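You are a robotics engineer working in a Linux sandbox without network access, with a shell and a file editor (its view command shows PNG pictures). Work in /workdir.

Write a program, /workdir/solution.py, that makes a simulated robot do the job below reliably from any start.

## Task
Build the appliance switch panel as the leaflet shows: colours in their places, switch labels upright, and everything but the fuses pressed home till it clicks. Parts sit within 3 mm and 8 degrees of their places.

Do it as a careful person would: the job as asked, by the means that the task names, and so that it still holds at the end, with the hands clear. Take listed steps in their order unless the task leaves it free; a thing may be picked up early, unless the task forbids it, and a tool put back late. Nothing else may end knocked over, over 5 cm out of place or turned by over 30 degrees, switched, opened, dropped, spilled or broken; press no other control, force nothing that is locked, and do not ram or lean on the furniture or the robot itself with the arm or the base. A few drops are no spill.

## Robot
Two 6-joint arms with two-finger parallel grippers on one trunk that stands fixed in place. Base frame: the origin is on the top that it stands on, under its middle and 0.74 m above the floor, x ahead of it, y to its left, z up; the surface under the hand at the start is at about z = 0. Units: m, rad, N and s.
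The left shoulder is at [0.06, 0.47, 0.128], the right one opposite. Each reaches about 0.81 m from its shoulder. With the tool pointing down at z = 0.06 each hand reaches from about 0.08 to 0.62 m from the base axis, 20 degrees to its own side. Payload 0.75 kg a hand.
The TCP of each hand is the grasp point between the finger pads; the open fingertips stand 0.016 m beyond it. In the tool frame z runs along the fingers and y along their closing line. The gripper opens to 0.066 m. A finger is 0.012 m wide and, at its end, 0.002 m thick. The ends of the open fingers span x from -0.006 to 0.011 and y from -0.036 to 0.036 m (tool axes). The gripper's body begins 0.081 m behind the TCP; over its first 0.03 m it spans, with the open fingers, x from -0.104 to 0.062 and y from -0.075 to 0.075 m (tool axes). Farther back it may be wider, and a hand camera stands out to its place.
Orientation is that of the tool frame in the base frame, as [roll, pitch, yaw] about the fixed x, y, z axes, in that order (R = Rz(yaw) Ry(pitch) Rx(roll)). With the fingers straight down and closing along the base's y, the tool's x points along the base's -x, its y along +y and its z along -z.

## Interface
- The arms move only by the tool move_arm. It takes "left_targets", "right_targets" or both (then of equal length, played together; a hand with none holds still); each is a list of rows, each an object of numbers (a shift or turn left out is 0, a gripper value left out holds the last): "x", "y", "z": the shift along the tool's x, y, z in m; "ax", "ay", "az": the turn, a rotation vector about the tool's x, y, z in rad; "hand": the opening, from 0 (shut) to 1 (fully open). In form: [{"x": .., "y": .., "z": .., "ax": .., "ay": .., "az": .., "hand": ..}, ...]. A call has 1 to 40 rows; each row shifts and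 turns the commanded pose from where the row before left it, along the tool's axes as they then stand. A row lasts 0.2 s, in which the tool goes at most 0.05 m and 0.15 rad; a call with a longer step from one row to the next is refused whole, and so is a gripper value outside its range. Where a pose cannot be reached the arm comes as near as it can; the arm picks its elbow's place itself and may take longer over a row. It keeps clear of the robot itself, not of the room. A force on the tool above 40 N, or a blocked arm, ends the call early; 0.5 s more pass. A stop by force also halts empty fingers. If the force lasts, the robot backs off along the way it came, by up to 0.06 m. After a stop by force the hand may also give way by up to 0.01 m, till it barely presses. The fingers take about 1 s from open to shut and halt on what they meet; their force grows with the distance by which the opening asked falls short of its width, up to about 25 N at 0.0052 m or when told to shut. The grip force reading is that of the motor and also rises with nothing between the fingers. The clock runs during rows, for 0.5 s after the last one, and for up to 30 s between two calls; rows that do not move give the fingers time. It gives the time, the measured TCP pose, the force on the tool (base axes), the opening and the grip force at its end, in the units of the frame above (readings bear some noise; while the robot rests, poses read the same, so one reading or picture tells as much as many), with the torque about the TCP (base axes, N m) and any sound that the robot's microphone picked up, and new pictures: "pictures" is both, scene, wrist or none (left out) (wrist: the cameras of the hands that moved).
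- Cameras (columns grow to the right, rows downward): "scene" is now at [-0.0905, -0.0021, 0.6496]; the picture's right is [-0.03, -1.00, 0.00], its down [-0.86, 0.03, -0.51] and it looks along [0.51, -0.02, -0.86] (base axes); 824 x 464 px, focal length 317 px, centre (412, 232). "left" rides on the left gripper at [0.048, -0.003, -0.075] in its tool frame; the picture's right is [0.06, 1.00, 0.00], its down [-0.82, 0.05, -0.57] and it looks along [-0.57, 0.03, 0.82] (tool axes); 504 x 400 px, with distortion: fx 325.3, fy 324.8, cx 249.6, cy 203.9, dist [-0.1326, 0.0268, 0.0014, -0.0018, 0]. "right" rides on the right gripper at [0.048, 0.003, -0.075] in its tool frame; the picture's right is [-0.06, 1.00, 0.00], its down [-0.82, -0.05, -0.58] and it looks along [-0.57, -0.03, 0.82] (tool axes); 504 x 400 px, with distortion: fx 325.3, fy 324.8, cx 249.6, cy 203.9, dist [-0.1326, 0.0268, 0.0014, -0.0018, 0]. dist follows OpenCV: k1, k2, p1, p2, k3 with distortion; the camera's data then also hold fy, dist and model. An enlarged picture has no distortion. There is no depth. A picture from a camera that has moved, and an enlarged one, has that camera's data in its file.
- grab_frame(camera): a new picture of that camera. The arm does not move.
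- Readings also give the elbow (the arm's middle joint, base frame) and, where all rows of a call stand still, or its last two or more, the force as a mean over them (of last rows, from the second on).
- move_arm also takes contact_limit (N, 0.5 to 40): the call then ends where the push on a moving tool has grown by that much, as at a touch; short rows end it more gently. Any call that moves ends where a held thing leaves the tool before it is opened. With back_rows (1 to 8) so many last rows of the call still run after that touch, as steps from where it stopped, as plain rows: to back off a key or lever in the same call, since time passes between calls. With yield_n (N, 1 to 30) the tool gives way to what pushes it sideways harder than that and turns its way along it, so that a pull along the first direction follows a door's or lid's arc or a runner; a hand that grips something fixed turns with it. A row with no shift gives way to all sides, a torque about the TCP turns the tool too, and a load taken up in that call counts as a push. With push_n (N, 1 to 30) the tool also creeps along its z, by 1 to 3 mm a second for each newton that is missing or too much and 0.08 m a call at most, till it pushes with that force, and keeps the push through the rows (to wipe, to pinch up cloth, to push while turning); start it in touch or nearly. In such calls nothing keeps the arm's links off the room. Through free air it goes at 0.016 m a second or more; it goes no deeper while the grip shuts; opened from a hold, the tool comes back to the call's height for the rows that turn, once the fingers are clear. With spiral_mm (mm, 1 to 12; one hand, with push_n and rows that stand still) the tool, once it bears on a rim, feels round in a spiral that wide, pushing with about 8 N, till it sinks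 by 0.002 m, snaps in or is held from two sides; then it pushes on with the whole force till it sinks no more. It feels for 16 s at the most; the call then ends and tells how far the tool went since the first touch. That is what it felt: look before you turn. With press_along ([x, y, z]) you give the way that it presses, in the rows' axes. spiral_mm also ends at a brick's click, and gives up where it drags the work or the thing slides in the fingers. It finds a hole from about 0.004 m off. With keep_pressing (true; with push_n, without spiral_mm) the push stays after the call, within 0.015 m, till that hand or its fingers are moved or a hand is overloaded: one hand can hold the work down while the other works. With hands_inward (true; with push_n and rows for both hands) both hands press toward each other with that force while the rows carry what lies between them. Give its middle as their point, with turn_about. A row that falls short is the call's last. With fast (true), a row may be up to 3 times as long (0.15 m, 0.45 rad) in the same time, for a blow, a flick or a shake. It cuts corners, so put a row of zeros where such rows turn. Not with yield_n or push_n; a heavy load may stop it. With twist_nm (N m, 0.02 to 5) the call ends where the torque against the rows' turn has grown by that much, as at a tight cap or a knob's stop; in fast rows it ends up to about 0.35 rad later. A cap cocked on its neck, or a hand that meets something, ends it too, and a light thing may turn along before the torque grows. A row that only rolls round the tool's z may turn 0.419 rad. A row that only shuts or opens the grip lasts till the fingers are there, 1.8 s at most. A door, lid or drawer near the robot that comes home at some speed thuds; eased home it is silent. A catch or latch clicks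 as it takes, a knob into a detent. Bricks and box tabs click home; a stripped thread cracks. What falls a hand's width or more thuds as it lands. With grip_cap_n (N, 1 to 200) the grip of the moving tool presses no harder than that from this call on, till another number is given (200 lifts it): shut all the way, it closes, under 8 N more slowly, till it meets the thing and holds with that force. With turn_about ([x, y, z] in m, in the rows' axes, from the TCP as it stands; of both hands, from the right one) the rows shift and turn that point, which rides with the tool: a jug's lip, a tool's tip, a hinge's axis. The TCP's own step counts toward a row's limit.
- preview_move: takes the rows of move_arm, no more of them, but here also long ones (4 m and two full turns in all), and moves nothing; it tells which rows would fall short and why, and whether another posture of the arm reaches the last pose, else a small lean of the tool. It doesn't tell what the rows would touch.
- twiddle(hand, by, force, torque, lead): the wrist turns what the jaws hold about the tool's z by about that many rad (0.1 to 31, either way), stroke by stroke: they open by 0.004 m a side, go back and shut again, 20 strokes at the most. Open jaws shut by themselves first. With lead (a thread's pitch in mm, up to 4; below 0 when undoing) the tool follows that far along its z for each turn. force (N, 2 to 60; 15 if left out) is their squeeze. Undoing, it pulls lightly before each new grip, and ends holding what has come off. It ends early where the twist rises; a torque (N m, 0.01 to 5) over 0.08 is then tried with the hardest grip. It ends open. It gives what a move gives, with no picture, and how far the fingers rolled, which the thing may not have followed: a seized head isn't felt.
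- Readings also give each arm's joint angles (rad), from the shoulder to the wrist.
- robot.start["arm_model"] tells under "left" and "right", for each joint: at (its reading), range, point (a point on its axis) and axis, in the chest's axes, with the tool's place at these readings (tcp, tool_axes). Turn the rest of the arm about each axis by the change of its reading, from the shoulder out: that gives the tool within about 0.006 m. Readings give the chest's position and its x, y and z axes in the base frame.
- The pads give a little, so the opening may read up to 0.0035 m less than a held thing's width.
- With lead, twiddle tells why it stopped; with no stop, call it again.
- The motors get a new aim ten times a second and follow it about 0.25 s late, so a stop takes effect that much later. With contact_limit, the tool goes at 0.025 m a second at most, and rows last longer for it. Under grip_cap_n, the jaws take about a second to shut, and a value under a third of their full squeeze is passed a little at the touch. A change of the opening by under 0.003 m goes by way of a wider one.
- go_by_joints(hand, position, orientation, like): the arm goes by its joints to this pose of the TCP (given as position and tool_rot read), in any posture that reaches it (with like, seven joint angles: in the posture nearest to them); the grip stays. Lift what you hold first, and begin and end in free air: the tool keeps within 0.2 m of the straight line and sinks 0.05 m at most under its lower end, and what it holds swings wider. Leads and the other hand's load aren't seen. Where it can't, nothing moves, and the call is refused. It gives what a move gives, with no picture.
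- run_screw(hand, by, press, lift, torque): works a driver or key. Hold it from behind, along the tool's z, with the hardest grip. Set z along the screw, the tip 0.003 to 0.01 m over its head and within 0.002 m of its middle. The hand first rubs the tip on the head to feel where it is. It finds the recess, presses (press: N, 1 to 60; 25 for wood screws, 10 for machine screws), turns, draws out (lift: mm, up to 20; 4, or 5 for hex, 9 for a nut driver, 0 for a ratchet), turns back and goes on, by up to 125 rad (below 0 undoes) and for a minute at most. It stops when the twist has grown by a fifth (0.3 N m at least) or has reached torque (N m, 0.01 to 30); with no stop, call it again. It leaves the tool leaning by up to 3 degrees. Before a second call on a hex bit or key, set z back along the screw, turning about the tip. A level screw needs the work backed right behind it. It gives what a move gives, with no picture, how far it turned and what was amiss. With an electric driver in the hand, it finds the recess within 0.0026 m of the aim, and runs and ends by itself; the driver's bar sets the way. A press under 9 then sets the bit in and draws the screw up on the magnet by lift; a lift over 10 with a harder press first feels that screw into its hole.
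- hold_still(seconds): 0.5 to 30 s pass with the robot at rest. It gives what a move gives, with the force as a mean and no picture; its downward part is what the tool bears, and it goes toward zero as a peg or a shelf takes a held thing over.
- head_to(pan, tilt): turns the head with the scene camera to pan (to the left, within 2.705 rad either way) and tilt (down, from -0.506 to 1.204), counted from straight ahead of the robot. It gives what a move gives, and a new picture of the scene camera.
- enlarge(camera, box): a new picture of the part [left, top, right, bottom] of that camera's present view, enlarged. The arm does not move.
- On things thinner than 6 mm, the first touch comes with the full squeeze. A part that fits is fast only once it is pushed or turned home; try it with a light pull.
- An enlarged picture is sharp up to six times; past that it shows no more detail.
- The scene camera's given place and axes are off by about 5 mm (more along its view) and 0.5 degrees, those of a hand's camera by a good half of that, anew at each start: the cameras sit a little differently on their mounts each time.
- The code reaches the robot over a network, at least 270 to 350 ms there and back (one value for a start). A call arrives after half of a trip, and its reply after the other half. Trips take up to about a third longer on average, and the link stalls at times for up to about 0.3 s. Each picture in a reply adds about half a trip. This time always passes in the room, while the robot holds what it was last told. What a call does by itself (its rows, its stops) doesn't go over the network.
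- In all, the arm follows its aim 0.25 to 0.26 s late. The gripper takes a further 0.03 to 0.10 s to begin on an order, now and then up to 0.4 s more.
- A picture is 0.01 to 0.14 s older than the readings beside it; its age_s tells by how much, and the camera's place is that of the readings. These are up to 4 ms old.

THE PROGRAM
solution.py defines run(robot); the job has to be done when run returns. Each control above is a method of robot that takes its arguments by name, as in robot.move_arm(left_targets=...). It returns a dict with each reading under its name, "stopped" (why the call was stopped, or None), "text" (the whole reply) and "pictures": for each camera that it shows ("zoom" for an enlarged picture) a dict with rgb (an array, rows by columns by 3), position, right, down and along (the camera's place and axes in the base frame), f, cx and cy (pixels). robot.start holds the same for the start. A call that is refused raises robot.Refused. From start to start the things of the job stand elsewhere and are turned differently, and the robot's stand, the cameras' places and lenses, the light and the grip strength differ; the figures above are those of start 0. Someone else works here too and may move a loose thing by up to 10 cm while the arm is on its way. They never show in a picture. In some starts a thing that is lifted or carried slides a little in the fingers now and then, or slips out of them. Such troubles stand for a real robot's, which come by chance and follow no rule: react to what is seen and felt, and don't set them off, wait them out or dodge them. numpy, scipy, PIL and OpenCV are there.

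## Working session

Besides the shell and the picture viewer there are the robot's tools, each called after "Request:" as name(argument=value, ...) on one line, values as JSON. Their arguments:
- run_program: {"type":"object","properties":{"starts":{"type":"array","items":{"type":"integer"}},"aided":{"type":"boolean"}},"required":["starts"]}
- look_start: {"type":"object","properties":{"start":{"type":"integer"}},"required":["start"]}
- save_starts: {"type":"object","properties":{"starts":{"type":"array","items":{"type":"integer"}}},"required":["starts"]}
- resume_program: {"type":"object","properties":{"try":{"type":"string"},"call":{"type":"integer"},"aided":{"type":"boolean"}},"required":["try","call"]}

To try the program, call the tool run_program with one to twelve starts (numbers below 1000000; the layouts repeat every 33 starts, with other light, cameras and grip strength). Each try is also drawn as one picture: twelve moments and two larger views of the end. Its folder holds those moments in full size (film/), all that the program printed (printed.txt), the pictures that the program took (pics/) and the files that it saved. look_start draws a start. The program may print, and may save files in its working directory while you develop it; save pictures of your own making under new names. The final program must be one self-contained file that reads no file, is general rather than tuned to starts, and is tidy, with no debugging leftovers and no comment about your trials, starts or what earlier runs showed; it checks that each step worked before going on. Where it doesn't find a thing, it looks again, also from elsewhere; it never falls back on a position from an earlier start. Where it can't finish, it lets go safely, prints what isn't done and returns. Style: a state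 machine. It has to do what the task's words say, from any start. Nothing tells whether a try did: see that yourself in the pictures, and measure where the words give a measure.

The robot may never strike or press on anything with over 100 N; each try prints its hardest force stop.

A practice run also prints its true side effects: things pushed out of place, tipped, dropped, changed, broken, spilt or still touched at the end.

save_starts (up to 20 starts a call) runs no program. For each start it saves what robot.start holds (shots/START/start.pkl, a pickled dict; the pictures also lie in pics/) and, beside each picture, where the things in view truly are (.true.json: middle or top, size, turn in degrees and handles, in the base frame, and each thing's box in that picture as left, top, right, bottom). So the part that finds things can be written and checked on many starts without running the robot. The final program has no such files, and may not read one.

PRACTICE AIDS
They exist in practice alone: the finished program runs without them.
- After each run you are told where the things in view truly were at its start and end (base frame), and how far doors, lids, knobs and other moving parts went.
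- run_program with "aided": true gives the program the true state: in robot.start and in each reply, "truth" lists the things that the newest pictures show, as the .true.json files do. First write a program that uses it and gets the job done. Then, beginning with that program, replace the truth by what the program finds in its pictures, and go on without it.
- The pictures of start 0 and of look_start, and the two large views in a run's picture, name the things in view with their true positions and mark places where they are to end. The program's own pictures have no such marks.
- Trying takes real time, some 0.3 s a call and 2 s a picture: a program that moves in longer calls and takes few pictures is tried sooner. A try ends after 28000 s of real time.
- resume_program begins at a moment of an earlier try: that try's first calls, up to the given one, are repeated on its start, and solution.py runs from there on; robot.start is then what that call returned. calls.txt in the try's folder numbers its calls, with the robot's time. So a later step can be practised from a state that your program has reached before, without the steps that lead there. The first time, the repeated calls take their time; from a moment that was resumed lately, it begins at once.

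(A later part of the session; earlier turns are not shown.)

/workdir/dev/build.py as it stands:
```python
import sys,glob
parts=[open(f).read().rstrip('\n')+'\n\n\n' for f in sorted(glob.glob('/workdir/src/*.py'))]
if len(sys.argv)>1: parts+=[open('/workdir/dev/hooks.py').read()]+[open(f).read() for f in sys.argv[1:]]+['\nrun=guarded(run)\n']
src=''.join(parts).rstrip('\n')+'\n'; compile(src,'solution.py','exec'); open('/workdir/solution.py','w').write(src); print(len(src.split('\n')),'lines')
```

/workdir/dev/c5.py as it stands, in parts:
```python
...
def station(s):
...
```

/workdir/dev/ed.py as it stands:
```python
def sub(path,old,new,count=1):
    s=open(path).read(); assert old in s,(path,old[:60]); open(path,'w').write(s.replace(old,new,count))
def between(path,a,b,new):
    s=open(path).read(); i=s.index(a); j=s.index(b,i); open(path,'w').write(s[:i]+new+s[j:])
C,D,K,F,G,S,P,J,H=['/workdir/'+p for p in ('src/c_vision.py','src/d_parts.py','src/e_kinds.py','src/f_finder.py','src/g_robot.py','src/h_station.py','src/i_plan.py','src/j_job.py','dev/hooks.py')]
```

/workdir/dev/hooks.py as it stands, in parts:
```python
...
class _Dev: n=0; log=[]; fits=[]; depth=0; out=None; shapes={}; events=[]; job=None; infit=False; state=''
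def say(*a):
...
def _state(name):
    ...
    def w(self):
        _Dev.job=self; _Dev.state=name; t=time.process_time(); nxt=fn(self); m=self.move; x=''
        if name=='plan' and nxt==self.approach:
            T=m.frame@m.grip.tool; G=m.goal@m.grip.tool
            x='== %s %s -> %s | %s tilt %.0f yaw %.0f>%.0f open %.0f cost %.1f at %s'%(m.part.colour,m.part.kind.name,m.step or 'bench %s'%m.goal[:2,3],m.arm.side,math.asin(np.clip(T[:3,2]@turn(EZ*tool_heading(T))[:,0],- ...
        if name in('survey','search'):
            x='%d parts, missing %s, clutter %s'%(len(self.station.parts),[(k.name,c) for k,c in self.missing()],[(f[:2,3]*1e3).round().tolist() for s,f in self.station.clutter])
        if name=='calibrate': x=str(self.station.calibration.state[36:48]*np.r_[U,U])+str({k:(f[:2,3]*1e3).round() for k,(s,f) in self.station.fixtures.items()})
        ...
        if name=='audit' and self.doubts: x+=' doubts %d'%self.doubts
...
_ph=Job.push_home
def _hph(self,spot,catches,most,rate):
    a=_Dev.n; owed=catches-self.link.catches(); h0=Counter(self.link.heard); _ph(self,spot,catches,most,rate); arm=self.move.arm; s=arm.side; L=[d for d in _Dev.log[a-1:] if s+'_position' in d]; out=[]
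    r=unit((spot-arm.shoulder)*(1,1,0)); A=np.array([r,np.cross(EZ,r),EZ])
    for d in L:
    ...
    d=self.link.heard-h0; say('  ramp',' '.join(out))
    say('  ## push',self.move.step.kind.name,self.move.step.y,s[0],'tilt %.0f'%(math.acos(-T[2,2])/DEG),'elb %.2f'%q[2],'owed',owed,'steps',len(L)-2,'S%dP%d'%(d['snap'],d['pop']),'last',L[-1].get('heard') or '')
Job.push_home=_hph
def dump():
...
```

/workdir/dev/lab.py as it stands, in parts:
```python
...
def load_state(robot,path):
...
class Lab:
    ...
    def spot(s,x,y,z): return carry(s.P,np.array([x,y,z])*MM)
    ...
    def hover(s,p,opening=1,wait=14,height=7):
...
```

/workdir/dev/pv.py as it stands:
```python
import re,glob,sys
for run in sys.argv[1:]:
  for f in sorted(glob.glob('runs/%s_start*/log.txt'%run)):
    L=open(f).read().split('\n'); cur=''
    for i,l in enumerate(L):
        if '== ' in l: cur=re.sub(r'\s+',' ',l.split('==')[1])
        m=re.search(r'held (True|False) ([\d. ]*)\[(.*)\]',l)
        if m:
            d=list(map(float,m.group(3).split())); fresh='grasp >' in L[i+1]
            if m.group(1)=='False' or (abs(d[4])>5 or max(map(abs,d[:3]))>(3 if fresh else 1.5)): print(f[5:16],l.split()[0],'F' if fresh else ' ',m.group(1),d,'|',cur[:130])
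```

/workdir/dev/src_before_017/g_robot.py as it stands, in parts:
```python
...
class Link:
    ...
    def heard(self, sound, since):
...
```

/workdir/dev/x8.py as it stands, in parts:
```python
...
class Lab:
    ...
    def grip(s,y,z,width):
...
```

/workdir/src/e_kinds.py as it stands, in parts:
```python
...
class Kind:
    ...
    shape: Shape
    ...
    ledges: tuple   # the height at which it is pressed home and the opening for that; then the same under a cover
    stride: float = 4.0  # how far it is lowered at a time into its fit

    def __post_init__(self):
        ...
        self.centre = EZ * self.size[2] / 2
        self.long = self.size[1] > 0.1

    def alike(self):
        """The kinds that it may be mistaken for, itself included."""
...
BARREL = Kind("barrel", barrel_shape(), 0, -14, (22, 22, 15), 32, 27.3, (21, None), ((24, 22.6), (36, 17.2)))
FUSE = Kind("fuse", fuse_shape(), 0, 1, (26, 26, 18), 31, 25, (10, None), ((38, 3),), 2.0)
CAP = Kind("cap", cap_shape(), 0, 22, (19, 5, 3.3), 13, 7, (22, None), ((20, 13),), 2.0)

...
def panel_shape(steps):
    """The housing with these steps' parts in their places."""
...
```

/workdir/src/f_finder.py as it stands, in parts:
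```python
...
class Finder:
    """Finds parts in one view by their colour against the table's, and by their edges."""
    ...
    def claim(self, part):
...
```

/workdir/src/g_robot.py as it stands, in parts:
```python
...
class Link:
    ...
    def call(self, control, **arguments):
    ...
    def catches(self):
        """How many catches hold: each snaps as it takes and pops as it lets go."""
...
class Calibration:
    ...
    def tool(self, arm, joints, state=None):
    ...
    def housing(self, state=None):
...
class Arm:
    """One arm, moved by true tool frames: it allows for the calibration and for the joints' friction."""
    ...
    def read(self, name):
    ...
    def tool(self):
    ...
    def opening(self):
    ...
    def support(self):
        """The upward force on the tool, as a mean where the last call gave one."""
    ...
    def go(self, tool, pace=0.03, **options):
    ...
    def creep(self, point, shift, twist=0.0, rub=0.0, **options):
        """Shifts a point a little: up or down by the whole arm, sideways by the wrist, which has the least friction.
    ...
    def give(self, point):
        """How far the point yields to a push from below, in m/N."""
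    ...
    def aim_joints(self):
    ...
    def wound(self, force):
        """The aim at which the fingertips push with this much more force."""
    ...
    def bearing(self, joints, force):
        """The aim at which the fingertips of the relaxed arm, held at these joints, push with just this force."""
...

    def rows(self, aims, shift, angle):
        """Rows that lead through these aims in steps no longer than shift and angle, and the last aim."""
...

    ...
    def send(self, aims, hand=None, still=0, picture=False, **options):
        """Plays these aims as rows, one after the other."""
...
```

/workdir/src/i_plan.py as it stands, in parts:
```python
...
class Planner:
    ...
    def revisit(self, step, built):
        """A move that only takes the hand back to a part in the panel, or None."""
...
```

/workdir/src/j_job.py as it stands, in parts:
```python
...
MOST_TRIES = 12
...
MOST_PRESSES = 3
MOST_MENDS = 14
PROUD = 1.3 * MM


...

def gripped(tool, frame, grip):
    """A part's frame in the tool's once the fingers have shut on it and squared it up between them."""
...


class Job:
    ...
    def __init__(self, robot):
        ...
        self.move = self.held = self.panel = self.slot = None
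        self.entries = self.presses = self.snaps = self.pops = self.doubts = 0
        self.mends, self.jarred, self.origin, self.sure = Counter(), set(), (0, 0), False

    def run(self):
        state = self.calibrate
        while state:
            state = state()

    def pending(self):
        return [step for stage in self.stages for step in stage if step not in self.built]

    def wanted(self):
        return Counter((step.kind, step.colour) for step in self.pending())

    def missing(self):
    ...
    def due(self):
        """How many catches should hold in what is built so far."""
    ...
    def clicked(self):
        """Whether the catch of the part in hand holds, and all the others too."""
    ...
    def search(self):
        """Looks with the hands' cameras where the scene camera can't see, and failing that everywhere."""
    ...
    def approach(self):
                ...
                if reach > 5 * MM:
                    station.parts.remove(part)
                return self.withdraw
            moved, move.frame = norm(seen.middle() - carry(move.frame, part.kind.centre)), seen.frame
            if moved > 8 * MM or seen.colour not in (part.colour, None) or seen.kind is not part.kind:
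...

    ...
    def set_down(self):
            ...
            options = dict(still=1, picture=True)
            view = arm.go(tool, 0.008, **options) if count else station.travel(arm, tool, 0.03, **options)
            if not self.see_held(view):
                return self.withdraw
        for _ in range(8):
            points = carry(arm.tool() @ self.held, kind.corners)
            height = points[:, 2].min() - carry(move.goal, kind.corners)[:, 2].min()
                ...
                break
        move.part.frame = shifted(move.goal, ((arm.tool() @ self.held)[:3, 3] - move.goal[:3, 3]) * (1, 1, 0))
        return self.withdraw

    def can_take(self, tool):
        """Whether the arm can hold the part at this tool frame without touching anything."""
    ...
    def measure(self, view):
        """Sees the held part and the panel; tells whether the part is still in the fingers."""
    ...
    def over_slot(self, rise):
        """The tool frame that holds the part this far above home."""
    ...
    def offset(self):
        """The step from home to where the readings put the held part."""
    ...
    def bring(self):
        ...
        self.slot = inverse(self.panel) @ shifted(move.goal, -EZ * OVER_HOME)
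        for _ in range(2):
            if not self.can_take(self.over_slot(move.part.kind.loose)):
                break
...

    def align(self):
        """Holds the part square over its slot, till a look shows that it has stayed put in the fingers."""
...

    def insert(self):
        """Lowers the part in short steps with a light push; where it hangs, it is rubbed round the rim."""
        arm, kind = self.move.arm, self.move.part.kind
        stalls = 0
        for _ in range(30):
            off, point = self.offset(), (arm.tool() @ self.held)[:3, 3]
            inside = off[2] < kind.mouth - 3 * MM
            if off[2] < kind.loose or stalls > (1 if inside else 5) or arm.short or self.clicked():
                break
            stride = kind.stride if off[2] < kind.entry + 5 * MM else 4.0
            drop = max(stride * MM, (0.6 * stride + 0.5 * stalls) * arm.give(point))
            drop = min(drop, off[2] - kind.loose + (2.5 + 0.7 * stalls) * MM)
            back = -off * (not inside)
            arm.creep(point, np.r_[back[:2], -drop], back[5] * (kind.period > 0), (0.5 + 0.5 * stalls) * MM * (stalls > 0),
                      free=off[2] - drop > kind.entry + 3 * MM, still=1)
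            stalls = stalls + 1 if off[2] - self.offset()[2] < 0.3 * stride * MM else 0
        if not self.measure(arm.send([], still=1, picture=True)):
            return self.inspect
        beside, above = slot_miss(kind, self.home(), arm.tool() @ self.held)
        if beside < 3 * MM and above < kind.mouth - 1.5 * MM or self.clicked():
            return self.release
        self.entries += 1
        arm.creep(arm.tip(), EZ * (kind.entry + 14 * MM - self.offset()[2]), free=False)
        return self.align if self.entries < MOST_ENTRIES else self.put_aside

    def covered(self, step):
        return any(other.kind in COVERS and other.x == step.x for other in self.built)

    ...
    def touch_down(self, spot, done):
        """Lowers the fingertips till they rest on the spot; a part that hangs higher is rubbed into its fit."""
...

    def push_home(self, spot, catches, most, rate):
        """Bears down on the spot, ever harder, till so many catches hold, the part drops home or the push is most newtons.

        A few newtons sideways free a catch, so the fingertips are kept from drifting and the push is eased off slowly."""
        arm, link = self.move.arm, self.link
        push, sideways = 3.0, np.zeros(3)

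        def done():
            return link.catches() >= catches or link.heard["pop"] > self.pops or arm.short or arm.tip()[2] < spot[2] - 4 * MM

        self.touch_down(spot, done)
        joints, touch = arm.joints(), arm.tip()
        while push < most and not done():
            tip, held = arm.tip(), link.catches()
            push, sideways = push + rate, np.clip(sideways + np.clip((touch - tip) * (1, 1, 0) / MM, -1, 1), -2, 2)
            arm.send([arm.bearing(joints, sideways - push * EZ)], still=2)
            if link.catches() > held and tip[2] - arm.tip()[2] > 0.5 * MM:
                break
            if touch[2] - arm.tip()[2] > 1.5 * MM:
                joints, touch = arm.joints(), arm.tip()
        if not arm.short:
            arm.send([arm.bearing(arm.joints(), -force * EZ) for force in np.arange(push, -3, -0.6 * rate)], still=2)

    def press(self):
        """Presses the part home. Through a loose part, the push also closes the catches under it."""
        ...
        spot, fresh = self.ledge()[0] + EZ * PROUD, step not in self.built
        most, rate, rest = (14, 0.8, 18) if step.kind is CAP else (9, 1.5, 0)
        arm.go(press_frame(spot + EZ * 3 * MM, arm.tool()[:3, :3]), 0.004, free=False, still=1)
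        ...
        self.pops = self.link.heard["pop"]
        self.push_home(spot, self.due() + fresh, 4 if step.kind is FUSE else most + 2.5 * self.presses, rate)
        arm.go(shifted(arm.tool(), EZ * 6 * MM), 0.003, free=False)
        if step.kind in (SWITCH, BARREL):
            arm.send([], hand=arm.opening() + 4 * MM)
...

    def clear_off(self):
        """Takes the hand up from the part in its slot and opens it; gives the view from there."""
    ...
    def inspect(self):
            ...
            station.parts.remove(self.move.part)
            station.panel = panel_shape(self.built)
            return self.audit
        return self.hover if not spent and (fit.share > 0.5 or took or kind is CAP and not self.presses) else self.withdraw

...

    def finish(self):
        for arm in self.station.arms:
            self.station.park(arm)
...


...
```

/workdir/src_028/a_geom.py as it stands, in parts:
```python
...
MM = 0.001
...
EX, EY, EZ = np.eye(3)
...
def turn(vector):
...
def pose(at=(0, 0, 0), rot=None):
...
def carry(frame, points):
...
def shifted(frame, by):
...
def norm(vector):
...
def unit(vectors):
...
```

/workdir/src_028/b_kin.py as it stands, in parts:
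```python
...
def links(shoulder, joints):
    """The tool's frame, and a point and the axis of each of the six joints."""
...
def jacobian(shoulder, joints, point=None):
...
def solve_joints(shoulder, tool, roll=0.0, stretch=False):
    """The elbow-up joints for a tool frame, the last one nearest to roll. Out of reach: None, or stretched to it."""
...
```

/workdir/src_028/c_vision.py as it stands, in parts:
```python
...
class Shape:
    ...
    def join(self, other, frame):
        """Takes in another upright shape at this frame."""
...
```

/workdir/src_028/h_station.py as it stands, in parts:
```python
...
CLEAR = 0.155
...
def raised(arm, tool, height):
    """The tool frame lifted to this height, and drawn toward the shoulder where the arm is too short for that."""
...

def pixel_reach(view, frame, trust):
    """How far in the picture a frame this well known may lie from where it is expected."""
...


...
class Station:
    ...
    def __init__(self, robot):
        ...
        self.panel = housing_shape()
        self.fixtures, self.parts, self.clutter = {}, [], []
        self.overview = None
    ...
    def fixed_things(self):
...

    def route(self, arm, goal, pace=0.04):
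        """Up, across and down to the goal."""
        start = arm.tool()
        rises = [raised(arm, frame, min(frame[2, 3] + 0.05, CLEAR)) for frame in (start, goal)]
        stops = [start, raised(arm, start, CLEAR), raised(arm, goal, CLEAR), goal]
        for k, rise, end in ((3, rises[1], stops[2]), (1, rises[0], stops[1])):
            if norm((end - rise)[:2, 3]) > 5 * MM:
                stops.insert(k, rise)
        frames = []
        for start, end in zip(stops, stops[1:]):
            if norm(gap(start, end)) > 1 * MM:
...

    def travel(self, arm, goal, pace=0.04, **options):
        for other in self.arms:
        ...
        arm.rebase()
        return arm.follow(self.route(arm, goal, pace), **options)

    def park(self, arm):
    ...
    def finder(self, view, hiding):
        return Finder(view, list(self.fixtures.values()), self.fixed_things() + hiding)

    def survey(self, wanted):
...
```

```bash
cd /workdir; python3 - <<'E'
import re,glob,collections
import numpy as np
# force readings of gripped fuse/cap steps that were followed by free movement
free=[];blk=[]
for f in sorted(glob.glob('runs/031_start*/log.txt')+glob.glob('runs/019_start*/log.txt')):
    L=open(f).read().split('\n'); cur=None
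    for l in L:
        m=re.search(r'== \w+ (.*?) ->',l)
        if m: cur=m.group(1)
        m=re.search(r'creep \[(.*?)\] (rub [\d.]+)? > \[(.*?)\] rel \[(.*?)\] F \[(.*?)\]',l)
        if m and cur in('fuse','cap'):
            z=float(m.group(4).split()[2]); F=float(m.group(5).split()[2])
            rim=(24<z<28) if cur=='fuse' else (9<z<12 or z<1.5)
            (blk if rim else free).append(F)
print(sorted(collections.Counter(free).items())); print(sorted(collections.Counter(blk).items()))
E
cp -r src src_031
python3 - <<'E'
exec(open('/workdir/dev/ed.py').read())
# ---- kinds
sub(K,'''    stride: float = 4.0  # how far it is lowered at a time into its fit
''','''    tender: bool = False  # whether it goes in where a slight push sideways frees a catch
''')
sub(K,'((38, 3),), 2.0)','((38, 3),), True)')
sub(K,'(19, 5, 3.3), 13, 7, (22, None), ((20, 13),), 2.0)','(19, 5.5, 3.8), 13, 7, (22, None), ((20, 13),), True)')
# ---- quick lift
sub(G,'''    def rows(self, aims, shift, angle):''','''    def spring_off(self):
        """Takes the fingertips off what they press in one quick stroke of the shoulder, so that no other joint drags it."""
        aim = self.aim_joints()
        aim[1] = self.joints()[1] + self.sag[1] - 0.055
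        self.send([links(self.shoulder, aim)[0]], still=1)

    def rows(self, aims, shift, angle):''')
between(J,'    def push_home(self','    def press(self)','''    def push_home(self, spot, catches, most, rate):
        """Bears down on the spot, ever harder, till so many catches hold, the part drops home or the push is most newtons.

        A few newtons sideways free a catch, so the fingertips are kept from drifting. Returns the last push."""
        arm, link = self.move.arm, self.link
        push, sideways = 3.0, np.zeros(3)

        def done():
            return link.catches() >= catches or link.heard["pop"] > self.pops or arm.short or arm.tip()[2] < spot[2] - 4 * MM

        self.touch_down(spot, done)
        joints, touch = arm.joints(), arm.tip()
        while push < most and not done():
            tip, held = arm.tip(), link.catches()
            push, sideways = push + rate, np.clip(sideways + np.clip((touch - tip) * (1, 1, 0) / MM, -1, 1), -2, 2)
            arm.send([arm.bearing(joints, sideways - push * EZ)], still=2)
            if link.catches() > held and tip[2] - arm.tip()[2] > 0.5 * MM:
                break
            if touch[2] - arm.tip()[2] > 1.5 * MM:
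                joints, touch = arm.joints(), arm.tip()
        return push

''')
sub(J,'most, rate, rest = (14, 0.8, 18)','most, rate, rest = (16, 0.8, 18)')
sub(J,'''        self.push_home(spot, self.due() + fresh, 4 if step.kind is FUSE else most + 2.5 * self.presses, rate)
        arm.go(shifted(arm.tool(), EZ * 6 * MM), 0.003, free=False)
''','''        push = self.push_home(spot, self.due() + fresh, 4 if step.kind is FUSE else most + 2 * self.presses, rate)
        if step.kind is CAP:
            arm.spring_off()
        else:
            arm.send([arm.bearing(arm.joints(), -force * EZ) for force in np.arange(push, -3, -0.6 * rate)], still=2)
            arm.go(shifted(arm.tool(), EZ * 6 * MM), 0.003, free=False)
''')
# ---- insertion
sub(J,'''def gripped(tool''','''def untried(centre, rims):
    """The place nearest to the centre that is clear of those where a part has met a rim."""
    grid = centre + np.array(list(product(np.arange(-2, 2.1, 0.2), repeat=2))) * MM
    near = np.linalg.norm(grid[:, None] - np.array(rims), axis=2) < 0.55 * MM
    return grid[np.argmin(np.linalg.norm(grid - centre, axis=1) + near.sum(1) * MM)]


def gripped(tool''')
between(J,'    def insert(self)','        if not self.measure(arm.send([], still=1, picture=True)):','''    def insert(self):
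        """Lowers the part in short steps with a light push.

        Where it hangs on a rim it is rubbed round; a tender part is lifted off instead, and tried a little to the side."""
        arm, kind = self.move.arm, self.move.part.kind
        stalls, rims, centre, target = 0, [], np.zeros(2), np.zeros(2)
        for _ in range(70):
            off, point = self.offset(), (arm.tool() @ self.held)[:3, 3]
            inside = off[2] < kind.mouth - 3 * MM
            if off[2] < kind.loose or stalls > (1 if inside else 5) or len(rims) > 11 or arm.short or self.clicked():
                break
            if rims and off[2] < rims[-1][2] - 2 * MM:
                rims, centre = [], target
            if kind.tender and not inside and (arm.support() > 4.5 or stalls > 2):
                stalls, rims = 0, rims + [off[:3]]
                target = untried(centre, [rim[:2] for rim in rims])
                arm.creep(point, np.r_[target - off[:2], 2 * MM], free=False, still=1)
                continue
            stride = 2.0 if kind.tender and off[2] < kind.entry + 5 * MM else 4.0
            drop = max(stride * MM, (0.6 * stride + 0.5 * stalls) * arm.give(point))
            drop = min(drop, off[2] - kind.loose + (0.6 * stride + 0.7 * stalls) * MM)
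            back = (np.r_[target, np.zeros(4)] - off) * (not inside)
            rub = (0.5 + 0.5 * stalls) * MM if stalls and not kind.tender else 0.0
            arm.creep(point, np.r_[back[:2], -drop], back[5] * (kind.period > 0), rub,
                      free=off[2] - drop > kind.entry + 3 * MM, still=1)
            stalls = stalls + 1 if off[2] - self.offset()[2] < 0.3 * stride * MM else 0
''')
# ---- berth
sub(S,'''    def route(self, arm, goal, pace=0.04):
        """Up, across and down to the goal."""
        start = arm.tool()
        rises = [raised(arm, frame, min(frame[2, 3] + 0.05, CLEAR)) for frame in (start, goal)]
        stops = [start, raised(arm, start, CLEAR), raised(arm, goal, CLEAR), goal]
        for k, rise, end in ((3, rises[1], stops[2]), (1, rises[0], stops[1])):
            if norm((end - rise)[:2, 3]) > 5 * MM:
                stops.insert(k, rise)
        frames = []
''','''    def route(self, arm, goal, pace=0.04, berth=0.0):
        """Up, across and down to the goal."""
        stops = ascent(arm, arm.tool(), berth) + ascent(arm, goal, berth)[::-1]
        frames = []
''')
sub(S,'''    def travel(self, arm, goal, pace=0.04, **options):''','''    def travel(self, arm, goal, pace=0.04, berth=0.0, **options):''')
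sub(S,'self.route(arm, goal, pace), **options)','self.route(arm, goal, pace, berth), **options)')
sub(S,'''def pixel_reach(''','''def ascent(arm, tool, berth):
    """The stops on the way up from a tool frame; higher up, the tool keeps this berth from the arm's own turret."""
    out = (tool[:3, 3] - arm.shoulder) * (1, 1, 0)
    if norm(out) < berth:
        low = raised(arm, tool, 0.062)
        wide = shifted(low, unit(out) * berth - out)
        return [tool, low, wide, raised(arm, wide, CLEAR)]
    rise, top = raised(arm, tool, min(tool[2, 3] + 0.05, CLEAR)), raised(arm, tool, CLEAR)
    return [tool, rise, top] if norm((top - rise)[:2, 3]) > 5 * MM else [tool, top]


def pixel_reach(''')
sub(K,'''        self.long = self.size[1] > 0.1
''','''        self.long = self.size[1] > 0.1
        self.berth = 0.135 + norm(self.size[:2]) / 2 if self.long else 0.0
''')
sub(J,'station.travel(arm, tool, 0.03, **options)','station.travel(arm, tool, 0.03, kind.berth, **options)')
between(J,'        for _ in range(8):\n            points','        move.part.frame = shifted(move.goal, ((arm','''        for _ in range(10):
            points = carry(arm.tool() @ self.held, kind.corners)
            height = points[:, 2].mean() - carry(move.goal, kind.corners)[:, 2].mean()
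            before = arm.tip()[2]
            arm.creep(arm.tip(), -EZ * np.clip(height + 1.5 * MM, 2 * MM, 5 * MM), free=False, still=2)
            sunk = before - arm.tip()[2]
            if arm.short or arm.support() > 9 or height - sunk < -1 * MM or height < 2 * MM and sunk < 0.7 * MM:
                break
''')
between(J,'        for _ in range(2):\n            if not self.can_take(self.over_slot(move.part','    def align(self)','''        kind = move.part.kind
        for _ in range(2):
            if not self.can_take(self.over_slot(kind.loose)):
                break
            view = station.travel(move.arm, self.over_slot(kind.entry + 22 * MM), 0.03, kind.berth, still=1, picture=True)
            if not self.measure(view):
                return self.withdraw
            if self.sure and norm(self.offset()[:2]) < 25 * MM:
                return self.align
        return self.put_aside

''')
# ---- ghosts
sub(S,'self.fixtures, self.parts, self.clutter = {}, [], []','self.fixtures, self.parts, self.clutter, self.ghosts = {}, [], [], []')
sub(S,'''        return Finder(view, list(self.fixtures.values()), self.fixed_things() + hiding)
''','''        finder = Finder(view, list(self.fixtures.values()), self.fixed_things() + hiding)
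        for ghost in self.ghosts:
            finder.claim(ghost)
        return finder

    def forget(self, part):
        """Drops a part that isn't where it seemed to be, and passes over that spot for a while."""
        self.parts.remove(part)
        self.ghosts.append(part)
''')
sub(J,'''                    station.parts.remove(part)
                return self.withdraw
            moved''','''                    station.forget(part)
                return self.withdraw
            moved''')
E
grep -n "def plan" -A14 src/j_job.py | head -20; grep -n "def search" -B6 -A16 src/j_job.py | head -5
```

```text
[(-4.0, 1), (-3.0, 2), (-2.0, 2), (-1.0, 9), (-0.0, 46), (1.0, 203), (2.0, 624), (3.0, 160), (4.0, 15), (9.0, 1)]
[(-2.0, 1), (-0.0, 18), (1.0, 37), (2.0, 127), (3.0, 37), (4.0, 4), (5.0, 5), (6.0, 9), (7.0, 3), (8.0, 1), (9.0, 4), (10.0, 4), (11.0, 1), (12.0, 2), (13.0, 1), (14.0, 3), (16.0, 1)]
111:    def plan(self):
112-        stage = next(steps for steps in ([step for step in stage if step not in self.built] for stage in self.stages) if steps)
113-        for step in sorted((step for step in stage if self.tries[step] < MOST_TRIES), key=lambda step: self.tries[step]):
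114-            parts = [part for part in self.station.parts if part.kind is step.kind and part.colour in (step.colour, None)]
115-            moves = [move for move in (self.planner.plan(part, step) for part in parts) if move]
116-            if moves:
117-                self.tries[step] += 1
118-                self.move = min(moves, key=lambda move: move.cost + 5 * (move.part.colour is None))
119-                return self.approach
120-        return self.search if self.searched < 3 else self.finish
121-
122-    # taking a part
123-
124-    def approach(self):
125-        """Hovers over the part, twice, and sees where it really stands."""
90-    def survey(self):
91-        if not self.pending():
92-            return self.finish
93-        self.station.survey(self.wanted())
94-        return self.search if self.missing() and not self.searched else self.plan
```

```bash
cd /workdir; python3 - <<'E'
exec(open('/workdir/dev/ed.py').read())
between(J,'    def plan(self):','    # taking a part','''    def candidates(self, step):
        return [part for part in self.station.parts if part.kind is step.kind and part.colour in (step.colour, None)]

    def plan(self):
        """Picks the next move; with none to be had, it first doubts what was found and then what was ruled out."""
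        station = self.station
        stage = next(steps for steps in ([step for step in stage if step not in self.built] for stage in self.stages) if steps)
        for step in sorted((step for step in stage if self.tries[step] < MOST_TRIES), key=lambda step: self.tries[step]):
            moves = [move for move in (self.planner.plan(part, step) for part in self.candidates(step)) if move]
            if moves:
                self.tries[step] += 1
                self.move = min(moves, key=lambda move: move.cost + 5 * (move.part.colour is None))
                return self.approach
        if self.searched < 2:
            for part in {part for step in stage for part in self.candidates(step)}:
                station.forget(part)
        else:
            station.ghosts, self.planner.refused = [], []
        return self.search if self.searched < 3 else self.finish

''')
sub(J,'''            station.panel = panel_shape(self.built)
            return self.audit''','''            station.panel, self.searched = panel_shape(self.built), min(self.searched, 1)
            return self.audit''')
between(J,'    def run(self):','    def pending(self):','''    def run(self):
        state = self.calibrate
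        while state:
            try:
                state = state()
            except Exception as error:
                print("Trouble in the state %s: %r" % (state.__name__, error))
                self.troubles += 1
                state = self.recover if self.troubles < MOST_TROUBLES else self.finish if state != self.finish else None

''')
sub(J,'self.entries = self.presses = self.snaps = self.pops = self.doubts = 0','self.entries = self.presses = self.snaps = self.pops = self.doubts = self.troubles = 0')
sub(J,'MOST_MENDS = 14\n','MOST_MENDS = 14\nMOST_TROUBLES = 6\n')
sub(J,'''    def finish(self):
''','''    # ending

    def recover(self):
        """After a refused call: stands what is held on the bench, takes the hand up and starts afresh."""
        if self.move is None:
            return self.calibrate
        arm = self.move.arm
        holding = arm.read("grip_force") > 5 and abs(arm.opening() - self.move.grip.width) < 4 * MM
        return self.put_aside if holding and self.move.step and self.move.step not in self.built else self.withdraw

    def finish(self):
''')
sub(H,'''_ph(self,spot,catches,most,rate); arm=self.move.arm; s=arm.side; L=[d for d in _Dev.log[a-1:]''','''res=_ph(self,spot,catches,most,rate); arm=self.move.arm; s=arm.side; L=[d for d in _Dev.log[a-1:]''')
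sub(H,''''last',L[-1].get('heard') or '')
''',''''push %.1f'%res); return res
_so=Arm.spring_off
def _hso(self):
    a=self.tip(); _so(self); say('  ## off',(self.tip()-a)*1e3,self.link.reading.get('heard') or '')
Arm.spring_off=_hso
''')
sub(H,"_Dev.job=self; _Dev.state=name; t=time.process_time(); nxt=fn(self); m=self.move; x=''","""_Dev.job=self; _Dev.state=name; t=time.process_time()
        try: nxt=fn(self)
        except Exception: say('## EXC',traceback.format_exc()); raise
        m=self.move; x=''""")
E
cat > dev/x18.py <<'E'
def run(robot):
    J=load_state(robot,'/workdir/runs/019_start35/state.pkl'); S=J.station; S.ghosts=[]
    for a in S.arms: a.sag=np.zeros(6)
    J.entries=J.presses=J.snaps=J.doubts=J.troubles=0; J.pops=J.link.heard['pop']; J.mends,J.jarred,J.origin,J.sure=Counter(),set(),(0,0),False
    caps=[s for s in J.built if s.kind is CAP]; J.built=[s for s in J.built if s.kind is not CAP]
    for step in caps:
        J.doubts=0; J.doubts=J.due()-J.link.catches()
        J.move=J.planner.revisit(step,J.built+caps); J.panel=S.housing(); J.slot=step.slot; J.presses=0
        J.hover(); J.press(); J.clear_off(); J.built.append(step)
    S.park(J.move.arm)
    print(open('log.txt').read().count('heard: snap'),dict(J.link.heard))
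E
python3 dev/build.py dev/lab.py dev/x18.py
```

```text
2802 lines
```

Request:
resume_program(try="019_start35", call=381)

```text
start 35: the program ran to its end; ended at 1190 s after 90 calls; force stops 0; side effects: none; picture: runs/032_start35/film.png
truly, at the start (base frame, m): brown fuse middle [0.557, -0.115, 0.019], turned -73.0 degrees; black fuse middle [0.309, -0.467, 0.019], turned 170.0 degrees; brown fuse middle [0.512, 0.056, 0.019], turned -157.0 degrees; red fuse middle [0.33, -0.136, 0.019], turned -95.0 degrees; fuse yoke middle [0.364, 0.296, 0.018], turned -90.0 degrees; fuse cover middle [0.382, -0.233, 0.007], turned -87.0 degrees; switch yoke middle [0.285, 0.285, 0.018], turned -90.0 degrees; switch cover middle [0.189, -0.165, 0.007], turned 52.0 degrees; orange oven switch middle [0.5, -0.004, 0.02], turned -31.0 degrees; orange fuse barrel middle [0.485, 0.098, 0.021], turned -1.0 degrees; fuse cap middle [0.321, -0.265, 0.01], turned 122.0 degrees; blue fridge switch middle [0.493, 0.16, 0.02], turned -96.0 degrees; blue fuse barrel middle [0.275, 0.475, 0.021], turned 151.0 degrees; fuse cap middle [0.3, -0.1, 0.01], turned 83.0 degrees; green washer switch middle [0.333, 0.531, 0.02], turned -64.0 degrees; green fuse barrel middle [0.164, 0.258, 0.021], turned 125.0 degrees
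truly, at the end (base frame, m): fuse cover middle [0.377, 0.05, 0.059], turned 90.0 degrees; switch yoke middle [0.285, 0.285, 0.018], turned -90.0 degrees; switch cover middle [0.189, -0.165, 0.007], turned 52.0 degrees; orange oven switch middle [0.5, -0.004, 0.02], turned -31.0 degrees; orange fuse barrel middle [0.377, 0.095, 0.059], turned -47.0 degrees; fuse cap middle [0.377, 0.005, 0.084], turned 138.0 degrees; blue fridge switch middle [0.493, 0.16, 0.02], turned -96.0 degrees; blue fuse barrel middle [0.377, 0.065, 0.059], turned 108.0 degrees; fuse cap middle [0.377, 0.095, 0.084], turned 52.0 degrees; green washer switch middle [0.333, 0.531, 0.02], turned -64.0 degrees; green fuse barrel middle [0.377, 0.035, 0.059], turned 126.0 degrees; fuse cap middle [0.377, 0.035, 0.084], turned 166.0 degrees; yellow hood switch middle [0.157, 0.099, 0.02], turned -104.0 degrees; yellow fuse barrel middle [0.377, 0.005, 0.059], turned 78.0 degrees; fuse cap middle [0.377, 0.065, 0.084], turned -14.0 degrees
4 {'snap': 11, 'pop': 2, 'thud': 0}
```

```bash
cd /workdir; cut -c1-420 runs/032_start35/log.txt | grep -v "^$" | head -40
```

```text
[2] hover > press  
[22]    !! heard: snap
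[22]   ramp 0.4,1.2,3.8/0,-0 0.4,0.9,3.3/4,1 0.4,0.7,3.1/1,1 -0.3,0.6,2.9/-2,1 -0.3,0.6,2.6/0,1 -1.2,0.5,0.5/-3,1 -0.7,0.5,0.3/1,5 -0.8,0.4,0.4/-1,3 -0.8,0.4,0.4/1,3 -0.9,0.4,0.5/-3,1 -0.8,0.4,0.5/-2,1 -0.8,0.4,0.4/2,5 -0.6,0.5,0.2/3,8 -1.1,0.6,0.4/-4,3 -1.0,0.6,0.4/-1,3 -1.0,0.6,0.3/-0,5 -0.9,0.7,0.2/-0,7 -0.9,0.9,-0.9/2,10*snap
[22]   ## push cap 45 l tilt 1 elb 1.22 owed 1 steps 16 S1P0 push 11.8
[23]   ## off [ 0.7 -0.4 17.2] 
[23] press > inspect  
[27] hover > press  
[45]    !! heard: snap
[45]   ramp 1.6,-0.0,5.3/-2,-1 0.8,0.3,1.4/4,1 0.1,0.0,1.6/-6,-2 0.2,0.0,1.6/-4,-1 -0.9,-0.5,0.3/-3,0 -0.8,-0.5,0.3/-6,1 -0.6,-0.5,0.1/-3,3 -0.6,-0.5,0.0/-3,4 0.1,-0.1,-0.3/1,7 0.7,-0.1,-0.4/4,8 0.0,-0.2,-0.2/-2,6 0.0,-0.2,-0.3/4,6 0.3,-0.2,-0.5/5,10 -0.2,-0.1,-0.3/-1,6 -0.2,-0.1,-0.3/1,7 -0.5,-0.4,-1.3/4,11*snap
[45]   ## push cap -45 l tilt 10 elb 0.94 owed 1 steps 14 S1P0 push 8.6
[46]   ## off [ 0.1 -0.  16.9] 
[46] press > inspect  
[50] hover > press  
[65]    !! heard: snap
[65]   ramp 0.5,0.7,4.2/-1,-1 -0.0,1.0,1.4/5,1 -0.3,0.8,0.0/6,4 -0.3,0.7,-0.1/3,5 -0.3,0.8,-0.3/5,10 -0.4,0.7,-0.2/4,8 -0.4,0.7,-0.2/5,9 -0.9,0.8,0.0/-1,5 -0.9,0.8,0.0/-1,4 -0.9,0.8,-0.1/-0,5 -0.8,0.8,-0.1/-0,6 -0.7,0.8,-0.2/0,8 -0.4,0.8,-1.0/-2,9*snap
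[65]   ## push cap 15 l tilt 0 elb 1.06 owed 1 steps 11 S1P0 push 11.0
[66]   ## off [ 0.7 -0.4 17.4] 
[66] press > inspect  
[70] hover > press  
[86]    !! heard: snap
[86]   ramp 0.2,-0.3,2.6/0,0 -0.7,-0.4,1.7/-3,-0 -0.6,-0.4,1.7/-0,0 -0.1,-0.4,1.5/2,1 -0.4,-0.5,1.0/2,1 -0.6,-0.4,0.6/-5,0 -0.2,-0.3,0.4/1,3 -0.4,-0.3,0.4/-3,2 -0.0,-0.3,0.4/2,5 0.0,-0.3,0.4/-4,3 0.1,-0.2,0.3/2,8 0.0,-0.1,0.2/3,8 -0.3,-0.1,0.2/-4,5 -0.4,-0.1,-0.8/5,9*snap
[86]   ## push cap -15 l tilt 2 elb 0.93 owed 1 steps 12 S1P0 push 8.6
[87]    !! heard: pop
[87]   ## off [-0.4  0.2 13.6] pop
[87] press > inspect  
```

```bash
cd /workdir; cat > dev/jt.py <<'E'
exec(open('/workdir/dev/vt.py').read())
np.set_printoptions(linewidth=200,suppress=True,precision=1,sign=' ',floatmode='fixed')
def table(run,a,b,side=None):
    L=pickle.load(open(f'/workdir/runs/{run}/log.pkl','rb')); D={d['n']:d for d in L}
    side=side or [k for k in D[b]['kw'] if 'targets' in k][0][:-8]; sh=np.array([.06,.47 if side=='left' else -.47,.128])
    fr=lambda d:pose(d[side+'_position'],Rotation.from_euler('xyz',d[side+'_tool_rot']).as_matrix())
    A=fr(D[a]); q0=solve_joints(sh,A); a0=q0.copy(); out=[]
    for n in range(a,b+1):
        d=D[n]
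        if side+'_position' not in d: continue
        if n>a:
            for r in d['kw'].get(side+'_targets',[]): A=A@pose([r.get(k,0) for k in 'xyz'],turn(np.array([r.get(k,0) for k in('ax','ay','az')])))
        q=solve_joints(sh,fr(d)); J=jacobian(sh,q); tau=J.T@np.r_[d[side+'_contact_force'],d[side+'_moment']]
        out.append((n,(solve_joints(sh,A,stretch=True)-a0)*1e3,(q-q0)*1e3,tau,d.get('heard') or '',d['time'],d[side+'_joint angles']))
    return out
if sys.argv[0].endswith('jt.py'):
    for n,da,dq,tau,h,t,ja in table(sys.argv[1],int(sys.argv[2]),int(sys.argv[3])): print(n,'%.1f'%t,'aim',da[:5],'q',dq[:5],'tau',np.array2string(tau[:5],precision=2),h)
E
python3 dev/jt.py 032_start35 72 87; echo; python3 dev/jt.py 032_start35 29 46
```

```text
72 1140.8 aim [ 0.0  0.0  0.0  0.0  0.0] q [ 0.0  0.0  0.0  0.0  0.0] tau [ 0.55 -0.27 -0.33  0.18 -0.18] 
73 1159.6 aim [ 0.0  0.0  0.0  0.0  0.0] q [-0.1  0.4 -1.3  0.0  1.0] tau [-0.40 -0.04  0.11 -0.14  0.14] 
74 1161.0 aim [ 0.0  4.6  1.6  0.0  0.0] q [-0.3  1.6 -0.6 -0.2  5.0] tau [ 0.09  1.01  2.02  0.03  1.37] 
75 1162.5 aim [ 0.0  7.0  2.4  0.0  0.0] q [-0.3  0.3  1.7 -0.2  2.0] tau [-0.16 -0.92 -0.56 -0.01  0.01] 
76 1164.0 aim [ 0.0  9.3  3.2  0.0  0.0] q [-0.3  0.8  1.5 -0.1 -0.3] tau [ 0.24 -0.62 -0.72  0.12 -0.31] 
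77 1165.4 aim [  0.0  11.6   4.0   0.0   0.0] q [ 0.4 -0.5  5.6 -2.1 -3.1] tau [ 0.39 -1.04 -0.96  0.16 -0.31] 
78 1166.8 aim [  0.1  13.9   4.8   0.0   0.0] q [ 0.5  0.4  5.2 -2.2 -1.7] tau [-0.52  0.14  1.04 -0.19  0.90] 
79 1168.3 aim [  0.1  16.3   5.6   0.1   0.0] q [-0.0  2.2  2.6 -0.2 -0.9] tau [ 0.20 -1.63 -1.27  0.04 -0.26] 
80 1169.7 aim [ 0.1 10.6  7.1 -0.2 -1.8] q [ 0.7  1.4  4.0 -2.2 -1.5] tau [ 0.39 -1.03  0.02  0.17  0.62] 
81 1171.1 aim [ 0.3 12.5  7.6 -0.0 -2.1] q [ 0.6  1.3  4.4 -2.1 -3.7] tau [ 0.55 -2.90 -1.91  0.22 -0.21] 
82 1172.6 aim [ 0.5 14.4  8.4  0.1 -1.6] q [ 0.7  1.5  3.9 -2.1 -3.5] tau [ 0.27 -1.59 -0.20  0.10  0.63] 
83 1174.0 aim [ 0.5 16.2  9.2  0.1 -1.1] q [ 1.2  1.8  3.8 -3.1 -3.7] tau [ 0.05 -3.29 -1.25  0.03  0.54] 
84 1175.5 aim [ 0.2 18.1 10.0 -0.1 -0.5] q [ 1.4  1.4  4.8 -3.1 -4.3] tau [-0.07 -4.59 -3.15  0.02 -0.54] 
85 1176.9 aim [-0.2 20.0 10.8 -0.4 -0.1] q [ 1.4  1.6  4.4 -3.2 -2.1] tau [ 0.09 -2.95 -0.80  0.04  0.77] 
86 1178.3 aim [-0.6 21.9 11.4 -0.8 -0.3] q [ 1.9  1.4  8.1 -4.2 -5.7] tau [-0.23 -5.68 -4.22 -0.09 -0.95] snap
87 1179.6 aim [ -0.9 -53.1   8.5  -0.6   1.5] q [  0.0 -24.2   8.9  -0.3  -1.7] tau [-0.28  1.07  0.26 -0.08 -0.39] pop

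29 1036.5 aim [ 0.0  0.0  0.0  0.0  0.0] q [ 0.0  0.0  0.0  0.0  0.0] tau [ 0.16  1.01  1.60  0.04  0.96] 
30 1055.3 aim [ 0.0  0.0  0.0  0.0  0.0] q [ 0.8  0.6 -7.7  0.0  4.1] tau [ 0.19 -0.39 -0.30  0.08 -0.12] 
31 1056.7 aim [ 0.0  4.9  1.8 -0.0  0.5] q [ 1.3  0.4  5.2 -0.2 -5.7] tau [ 0.12 -0.14 -1.11  0.04 -0.94] 
32 1058.2 aim [ 0.0  9.8  3.5 -0.0  0.9] q [ 0.9 -0.0  5.0 -0.3 -2.0] tau [ 0.05  0.42  1.38  0.07  1.06] 
33 1059.6 aim [ 0.1 14.7  5.3 -0.0  1.4] q [ 0.9  0.6  3.8 -0.3 -1.5] tau [ 0.38  0.55  1.06  0.20  0.74] 
34 1061.0 aim [ 0.1 19.6  7.0 -0.0  1.8] q [ 0.8  0.4  8.0 -2.2 -0.6] tau [-0.27 -0.11  1.06 -0.04  1.00] 
35 1062.5 aim [ 0.1 22.0  7.9 -0.0  2.0] q [ 0.8  1.1  6.8 -2.2 -0.0] tau [ 0.18 -0.43  0.98  0.08  1.16] 
36 1064.0 aim [ 0.1 24.5  8.7 -0.0  2.2] q [ 0.8  6.0 -1.7 -2.4  7.6] tau [ 0.04 -0.92  0.77  0.00  1.16] 
37 1065.4 aim [ 0.1 26.9  9.6 -0.1  2.4] q [ 0.8  6.0 -1.4 -2.4  7.3] tau [-0.27 -2.64 -1.15 -0.07  0.27] 
38 1066.8 aim [ 0.1 29.4 10.4 -0.1  2.6] q [ 1.5  7.3 -2.5 -2.5  5.1] tau [ 0.09 -4.29 -2.62  0.04 -0.24] 
39 1068.2 aim [ 0.8 15.9  8.7 -2.5  1.6] q [ 1.4  7.3 -1.9 -2.3  1.4] tau [-0.07 -5.10 -4.13  0.04 -1.28] 
40 1069.7 aim [ 1.0 18.0  9.7 -2.4  2.8] q [ 2.1  6.0 -0.3 -4.5  3.1] tau [-0.27 -2.80 -1.04 -0.02  0.36] 
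41 1071.1 aim [ 1.3 19.9 10.4 -2.1  2.9] q [ 2.5  6.0  0.0 -5.6  2.7] tau [ 0.25 -4.47 -3.53  0.12 -1.07] 
42 1072.6 aim [ 1.8 21.9 11.1 -1.8  3.0] q [ 2.6  5.5  1.8 -5.5 -0.5] tau [ 0.23 -6.10 -4.65  0.10 -1.31] 
43 1074.0 aim [ 2.0 23.8 11.9 -1.7  3.6] q [ 2.7  7.1 -2.1 -5.8  5.8] tau [-0.36 -3.89 -2.21 -0.12 -0.17] 
44 1075.5 aim [ 2.1 25.7 12.5 -1.6  3.4] q [ 2.7  7.1 -2.1 -5.8  5.8] tau [ 0.28 -4.35 -2.59  0.08 -0.22] 
45 1076.9 aim [ 2.1 27.7 13.0 -1.6  3.1] q [ 2.2  5.8  3.5 -5.7  1.5] tau [ 0.10 -6.50 -4.73  0.01 -1.15] snap
46 1078.1 aim [  1.8 -49.0  10.1  -1.3   4.9] q [  1.7 -25.3   5.5  -4.2   2.5] tau [-0.01  0.13 -0.89 -0.04 -1.01] 
```

```bash
cd /workdir; cat > dev/x19.py <<'E'
def watch(arm,n,tag,dt=0.5):
    out=[]
    for k in range(n):
        r=arm.link.call('hold_still',seconds=dt); q=arm.joints(); d=(arm.aim_joints()-q-arm.sag)*1e3
        tau=jacobian(arm.shoulder,q).T@np.r_[arm.read('contact_force'),arm.read('moment')]
        out.append('%.1f,%.1f,%.1f|%.1f/%.1f%s'%(d[1],d[2],d[4],d[3],tau[4],'*'+r['heard'] if r.get('heard') else ''))
    say('  ##',tag,'  '.join(out))
_so2=Arm.spring_off
def _so3(self):
    watch(self,8,'after snap'); 
    _so2(self)
Arm.spring_off=_so3
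_rl=Arm.relax
def _rl2(self,s):
    _rl(self,s)
    if not getattr(_Dev,'once',0):
        _Dev.once=1; watch(self,2,'relaxed'); self.send([],still=1); watch(self,3,'still row'); self.send([self.wound(EZ*1.)]); watch(self,8,'1N up'); self.send([self.wound(-EZ*f) for f in np.linspace(.1,1,10)]); watch(self,8,'1N down slowly')
Arm.relax=_rl2
E
cat dev/x18.py >> dev/x19.py; python3 dev/build.py dev/lab.py dev/x19.py
```

```text
2820 lines
```

Request:
resume_program(try="019_start35", call=381)

```text
start 35: the program ran to its end; ended at 1256 s after 140 calls; force stops 0; side effects: none; picture: runs/033_start35/film.png
truly, at the start (base frame, m): brown fuse middle [0.557, -0.115, 0.019], turned -73.0 degrees; black fuse middle [0.309, -0.467, 0.019], turned 170.0 degrees; brown fuse middle [0.512, 0.056, 0.019], turned -157.0 degrees; red fuse middle [0.33, -0.136, 0.019], turned -95.0 degrees; fuse yoke middle [0.364, 0.296, 0.018], turned -90.0 degrees; fuse cover middle [0.382, -0.233, 0.007], turned -87.0 degrees; switch yoke middle [0.285, 0.285, 0.018], turned -90.0 degrees; switch cover middle [0.189, -0.165, 0.007], turned 52.0 degrees; orange oven switch middle [0.5, -0.004, 0.02], turned -31.0 degrees; orange fuse barrel middle [0.485, 0.098, 0.021], turned -1.0 degrees; fuse cap middle [0.321, -0.265, 0.01], turned 122.0 degrees; blue fridge switch middle [0.493, 0.16, 0.02], turned -96.0 degrees; blue fuse barrel middle [0.275, 0.475, 0.021], turned 151.0 degrees; fuse cap middle [0.3, -0.1, 0.01], turned 83.0 degrees; green washer switch middle [0.333, 0.531, 0.02], turned -64.0 degrees; green fuse barrel middle [0.164, 0.258, 0.021], turned 125.0 degrees
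truly, at the end (base frame, m): fuse cover middle [0.377, 0.05, 0.059], turned 90.0 degrees; switch yoke middle [0.285, 0.285, 0.018], turned -90.0 degrees; switch cover middle [0.189, -0.165, 0.007], turned 52.0 degrees; orange oven switch middle [0.5, -0.004, 0.02], turned -31.0 degrees; orange fuse barrel middle [0.377, 0.095, 0.059], turned -47.0 degrees; fuse cap middle [0.377, 0.005, 0.084], turned 138.0 degrees; blue fridge switch middle [0.493, 0.16, 0.02], turned -96.0 degrees; blue fuse barrel middle [0.377, 0.065, 0.059], turned 108.0 degrees; fuse cap middle [0.377, 0.095, 0.084], turned 52.0 degrees; green washer switch middle [0.333, 0.531, 0.02], turned -64.0 degrees; green fuse barrel middle [0.377, 0.035, 0.059], turned 126.0 degrees; fuse cap middle [0.377, 0.035, 0.084], turned 166.0 degrees; yellow hood switch middle [0.157, 0.099, 0.02], turned -104.0 degrees; yellow fuse barrel middle [0.377, 0.005, 0.059], turned 78.0 degrees; fuse cap middle [0.377, 0.065, 0.084], turned -14.0 degrees
4 {'snap': 11, 'pop': 1, 'thud': 0}
```

```bash
cd /workdir; grep -E "##|heard" runs/033_start35/log.txt | cut -c1-330
```

```text
[7]   ## relaxed -0.2,0.7,-0.5|0.0/0.0  1.3,-1.6,2.2|-0.1/-0.2
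[11]   ## still row 1.3,-1.6,2.2|-0.1/0.1  1.1,-0.8,1.7|-0.1/0.0  1.1,-0.8,1.7|-0.1/0.0
[20]   ## 1N up -1.0,0.5,-0.3|-0.1/0.2  -1.2,1.4,-1.1|-0.1/0.2  -1.6,2.8,-2.0|-0.1/-0.0  -1.6,3.1,-2.3|-0.1/0.2  -0.6,1.8,-0.0|-0.1/0.1  -0.8,2.4,-0.5|-0.1/0.1  -0.7,2.7,-0.8|-0.1/0.1  -0.7,2.9,-1.1|-0.2/-0.0
[29]   ## 1N down slowly 1.3,4.8,-2.2|-0.1/0.2  1.2,5.5,-2.6|-0.1/0.2  0.9,6.2,-3.1|-0.1/0.0  1.0,6.5,-3.4|-0.1/0.1  2.2,4.4,-0.6|-0.2/-0.0  1.0,6.5,-3.4|-0.1/-0.3  0.9,6.2,-3.1|-0.1/-0.2  1.2,5.5,-2.6|-0.1/-0.2
[48]    !! heard: snap
[48]   ## push cap 45 l tilt 1 elb 1.21 owed 1 steps 18 S1P0 push 12.6
[56]   ## after snap 24.0,8.9,-1.5|-9.1/-0.1  24.5,8.1,-0.2|-9.1/-0.1  24.8,7.9,-0.3|-9.0/0.4  24.0,9.1,-1.8|-9.0/0.5  23.7,9.6,-2.0|-9.0/0.4  23.5,10.1,-2.2|-9.0/0.2  23.5,10.1,-2.2|-9.0/0.1  23.4,10.2,-2.2|-9.0/0.3
[57]   ## off [-2.5 -3.  14.2] 
[70]    !! heard: snap
[70]   ## push cap -45 l tilt 9 elb 0.94 owed 1 steps 5 S1P0 push 3.0
[78]   ## after snap 16.0,3.7,-1.7|-1.4/-0.9  16.0,3.7,-1.7|-1.4/-0.7  16.0,3.7,-1.7|-1.4/-0.6  16.4,3.0,-1.4|-1.4/-0.6  16.7,2.5,-1.2|-1.4/-0.6  16.7,2.5,-1.2|-1.4/-0.4  16.7,2.8,-1.5|-1.4/-0.5  16.7,2.8,-1.5|-1.4/-0.4
[79]   ## off [-0.7  0.5 14.8] 
[103]    !! heard: snap
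[103]   ## push cap 15 l tilt 1 elb 1.06 owed 1 steps 16 S1P0 push 11.8
[111]   ## after snap 25.9,2.6,2.2|-0.9/-0.2  25.9,2.6,2.2|-0.9/-0.3  25.9,2.6,2.2|-0.9/-0.0  27.4,0.4,5.0|-0.9/-0.1  27.4,0.4,5.0|-0.9/-0.1  27.4,0.4,5.0|-0.9/-0.1  27.4,0.4,5.0|-0.9/0.1  27.4,0.4,5.0|-0.9/-0.1
[112]   ## off [ 0.2  0.3 16. ] 
[128]    !! heard: snap
[128]   ## push cap -15 l tilt 2 elb 0.92 owed 1 steps 8 S1P0 push 4.6
[136]   ## after snap 9.8,2.6,2.5|-0.0/-0.2  9.8,2.6,2.5|-0.0/-0.3  9.8,2.6,2.5|-0.0/-0.1  9.8,2.6,2.5|-0.0/-0.1  9.8,2.6,2.5|-0.0/-0.2  9.8,2.6,2.5|-0.0/-0.2  9.8,2.6,2.5|-0.0/-0.2  9.8,2.6,2.5|-0.0/-0.0
[137]   ## off [ 0.5 -0.2 14.1] 
```

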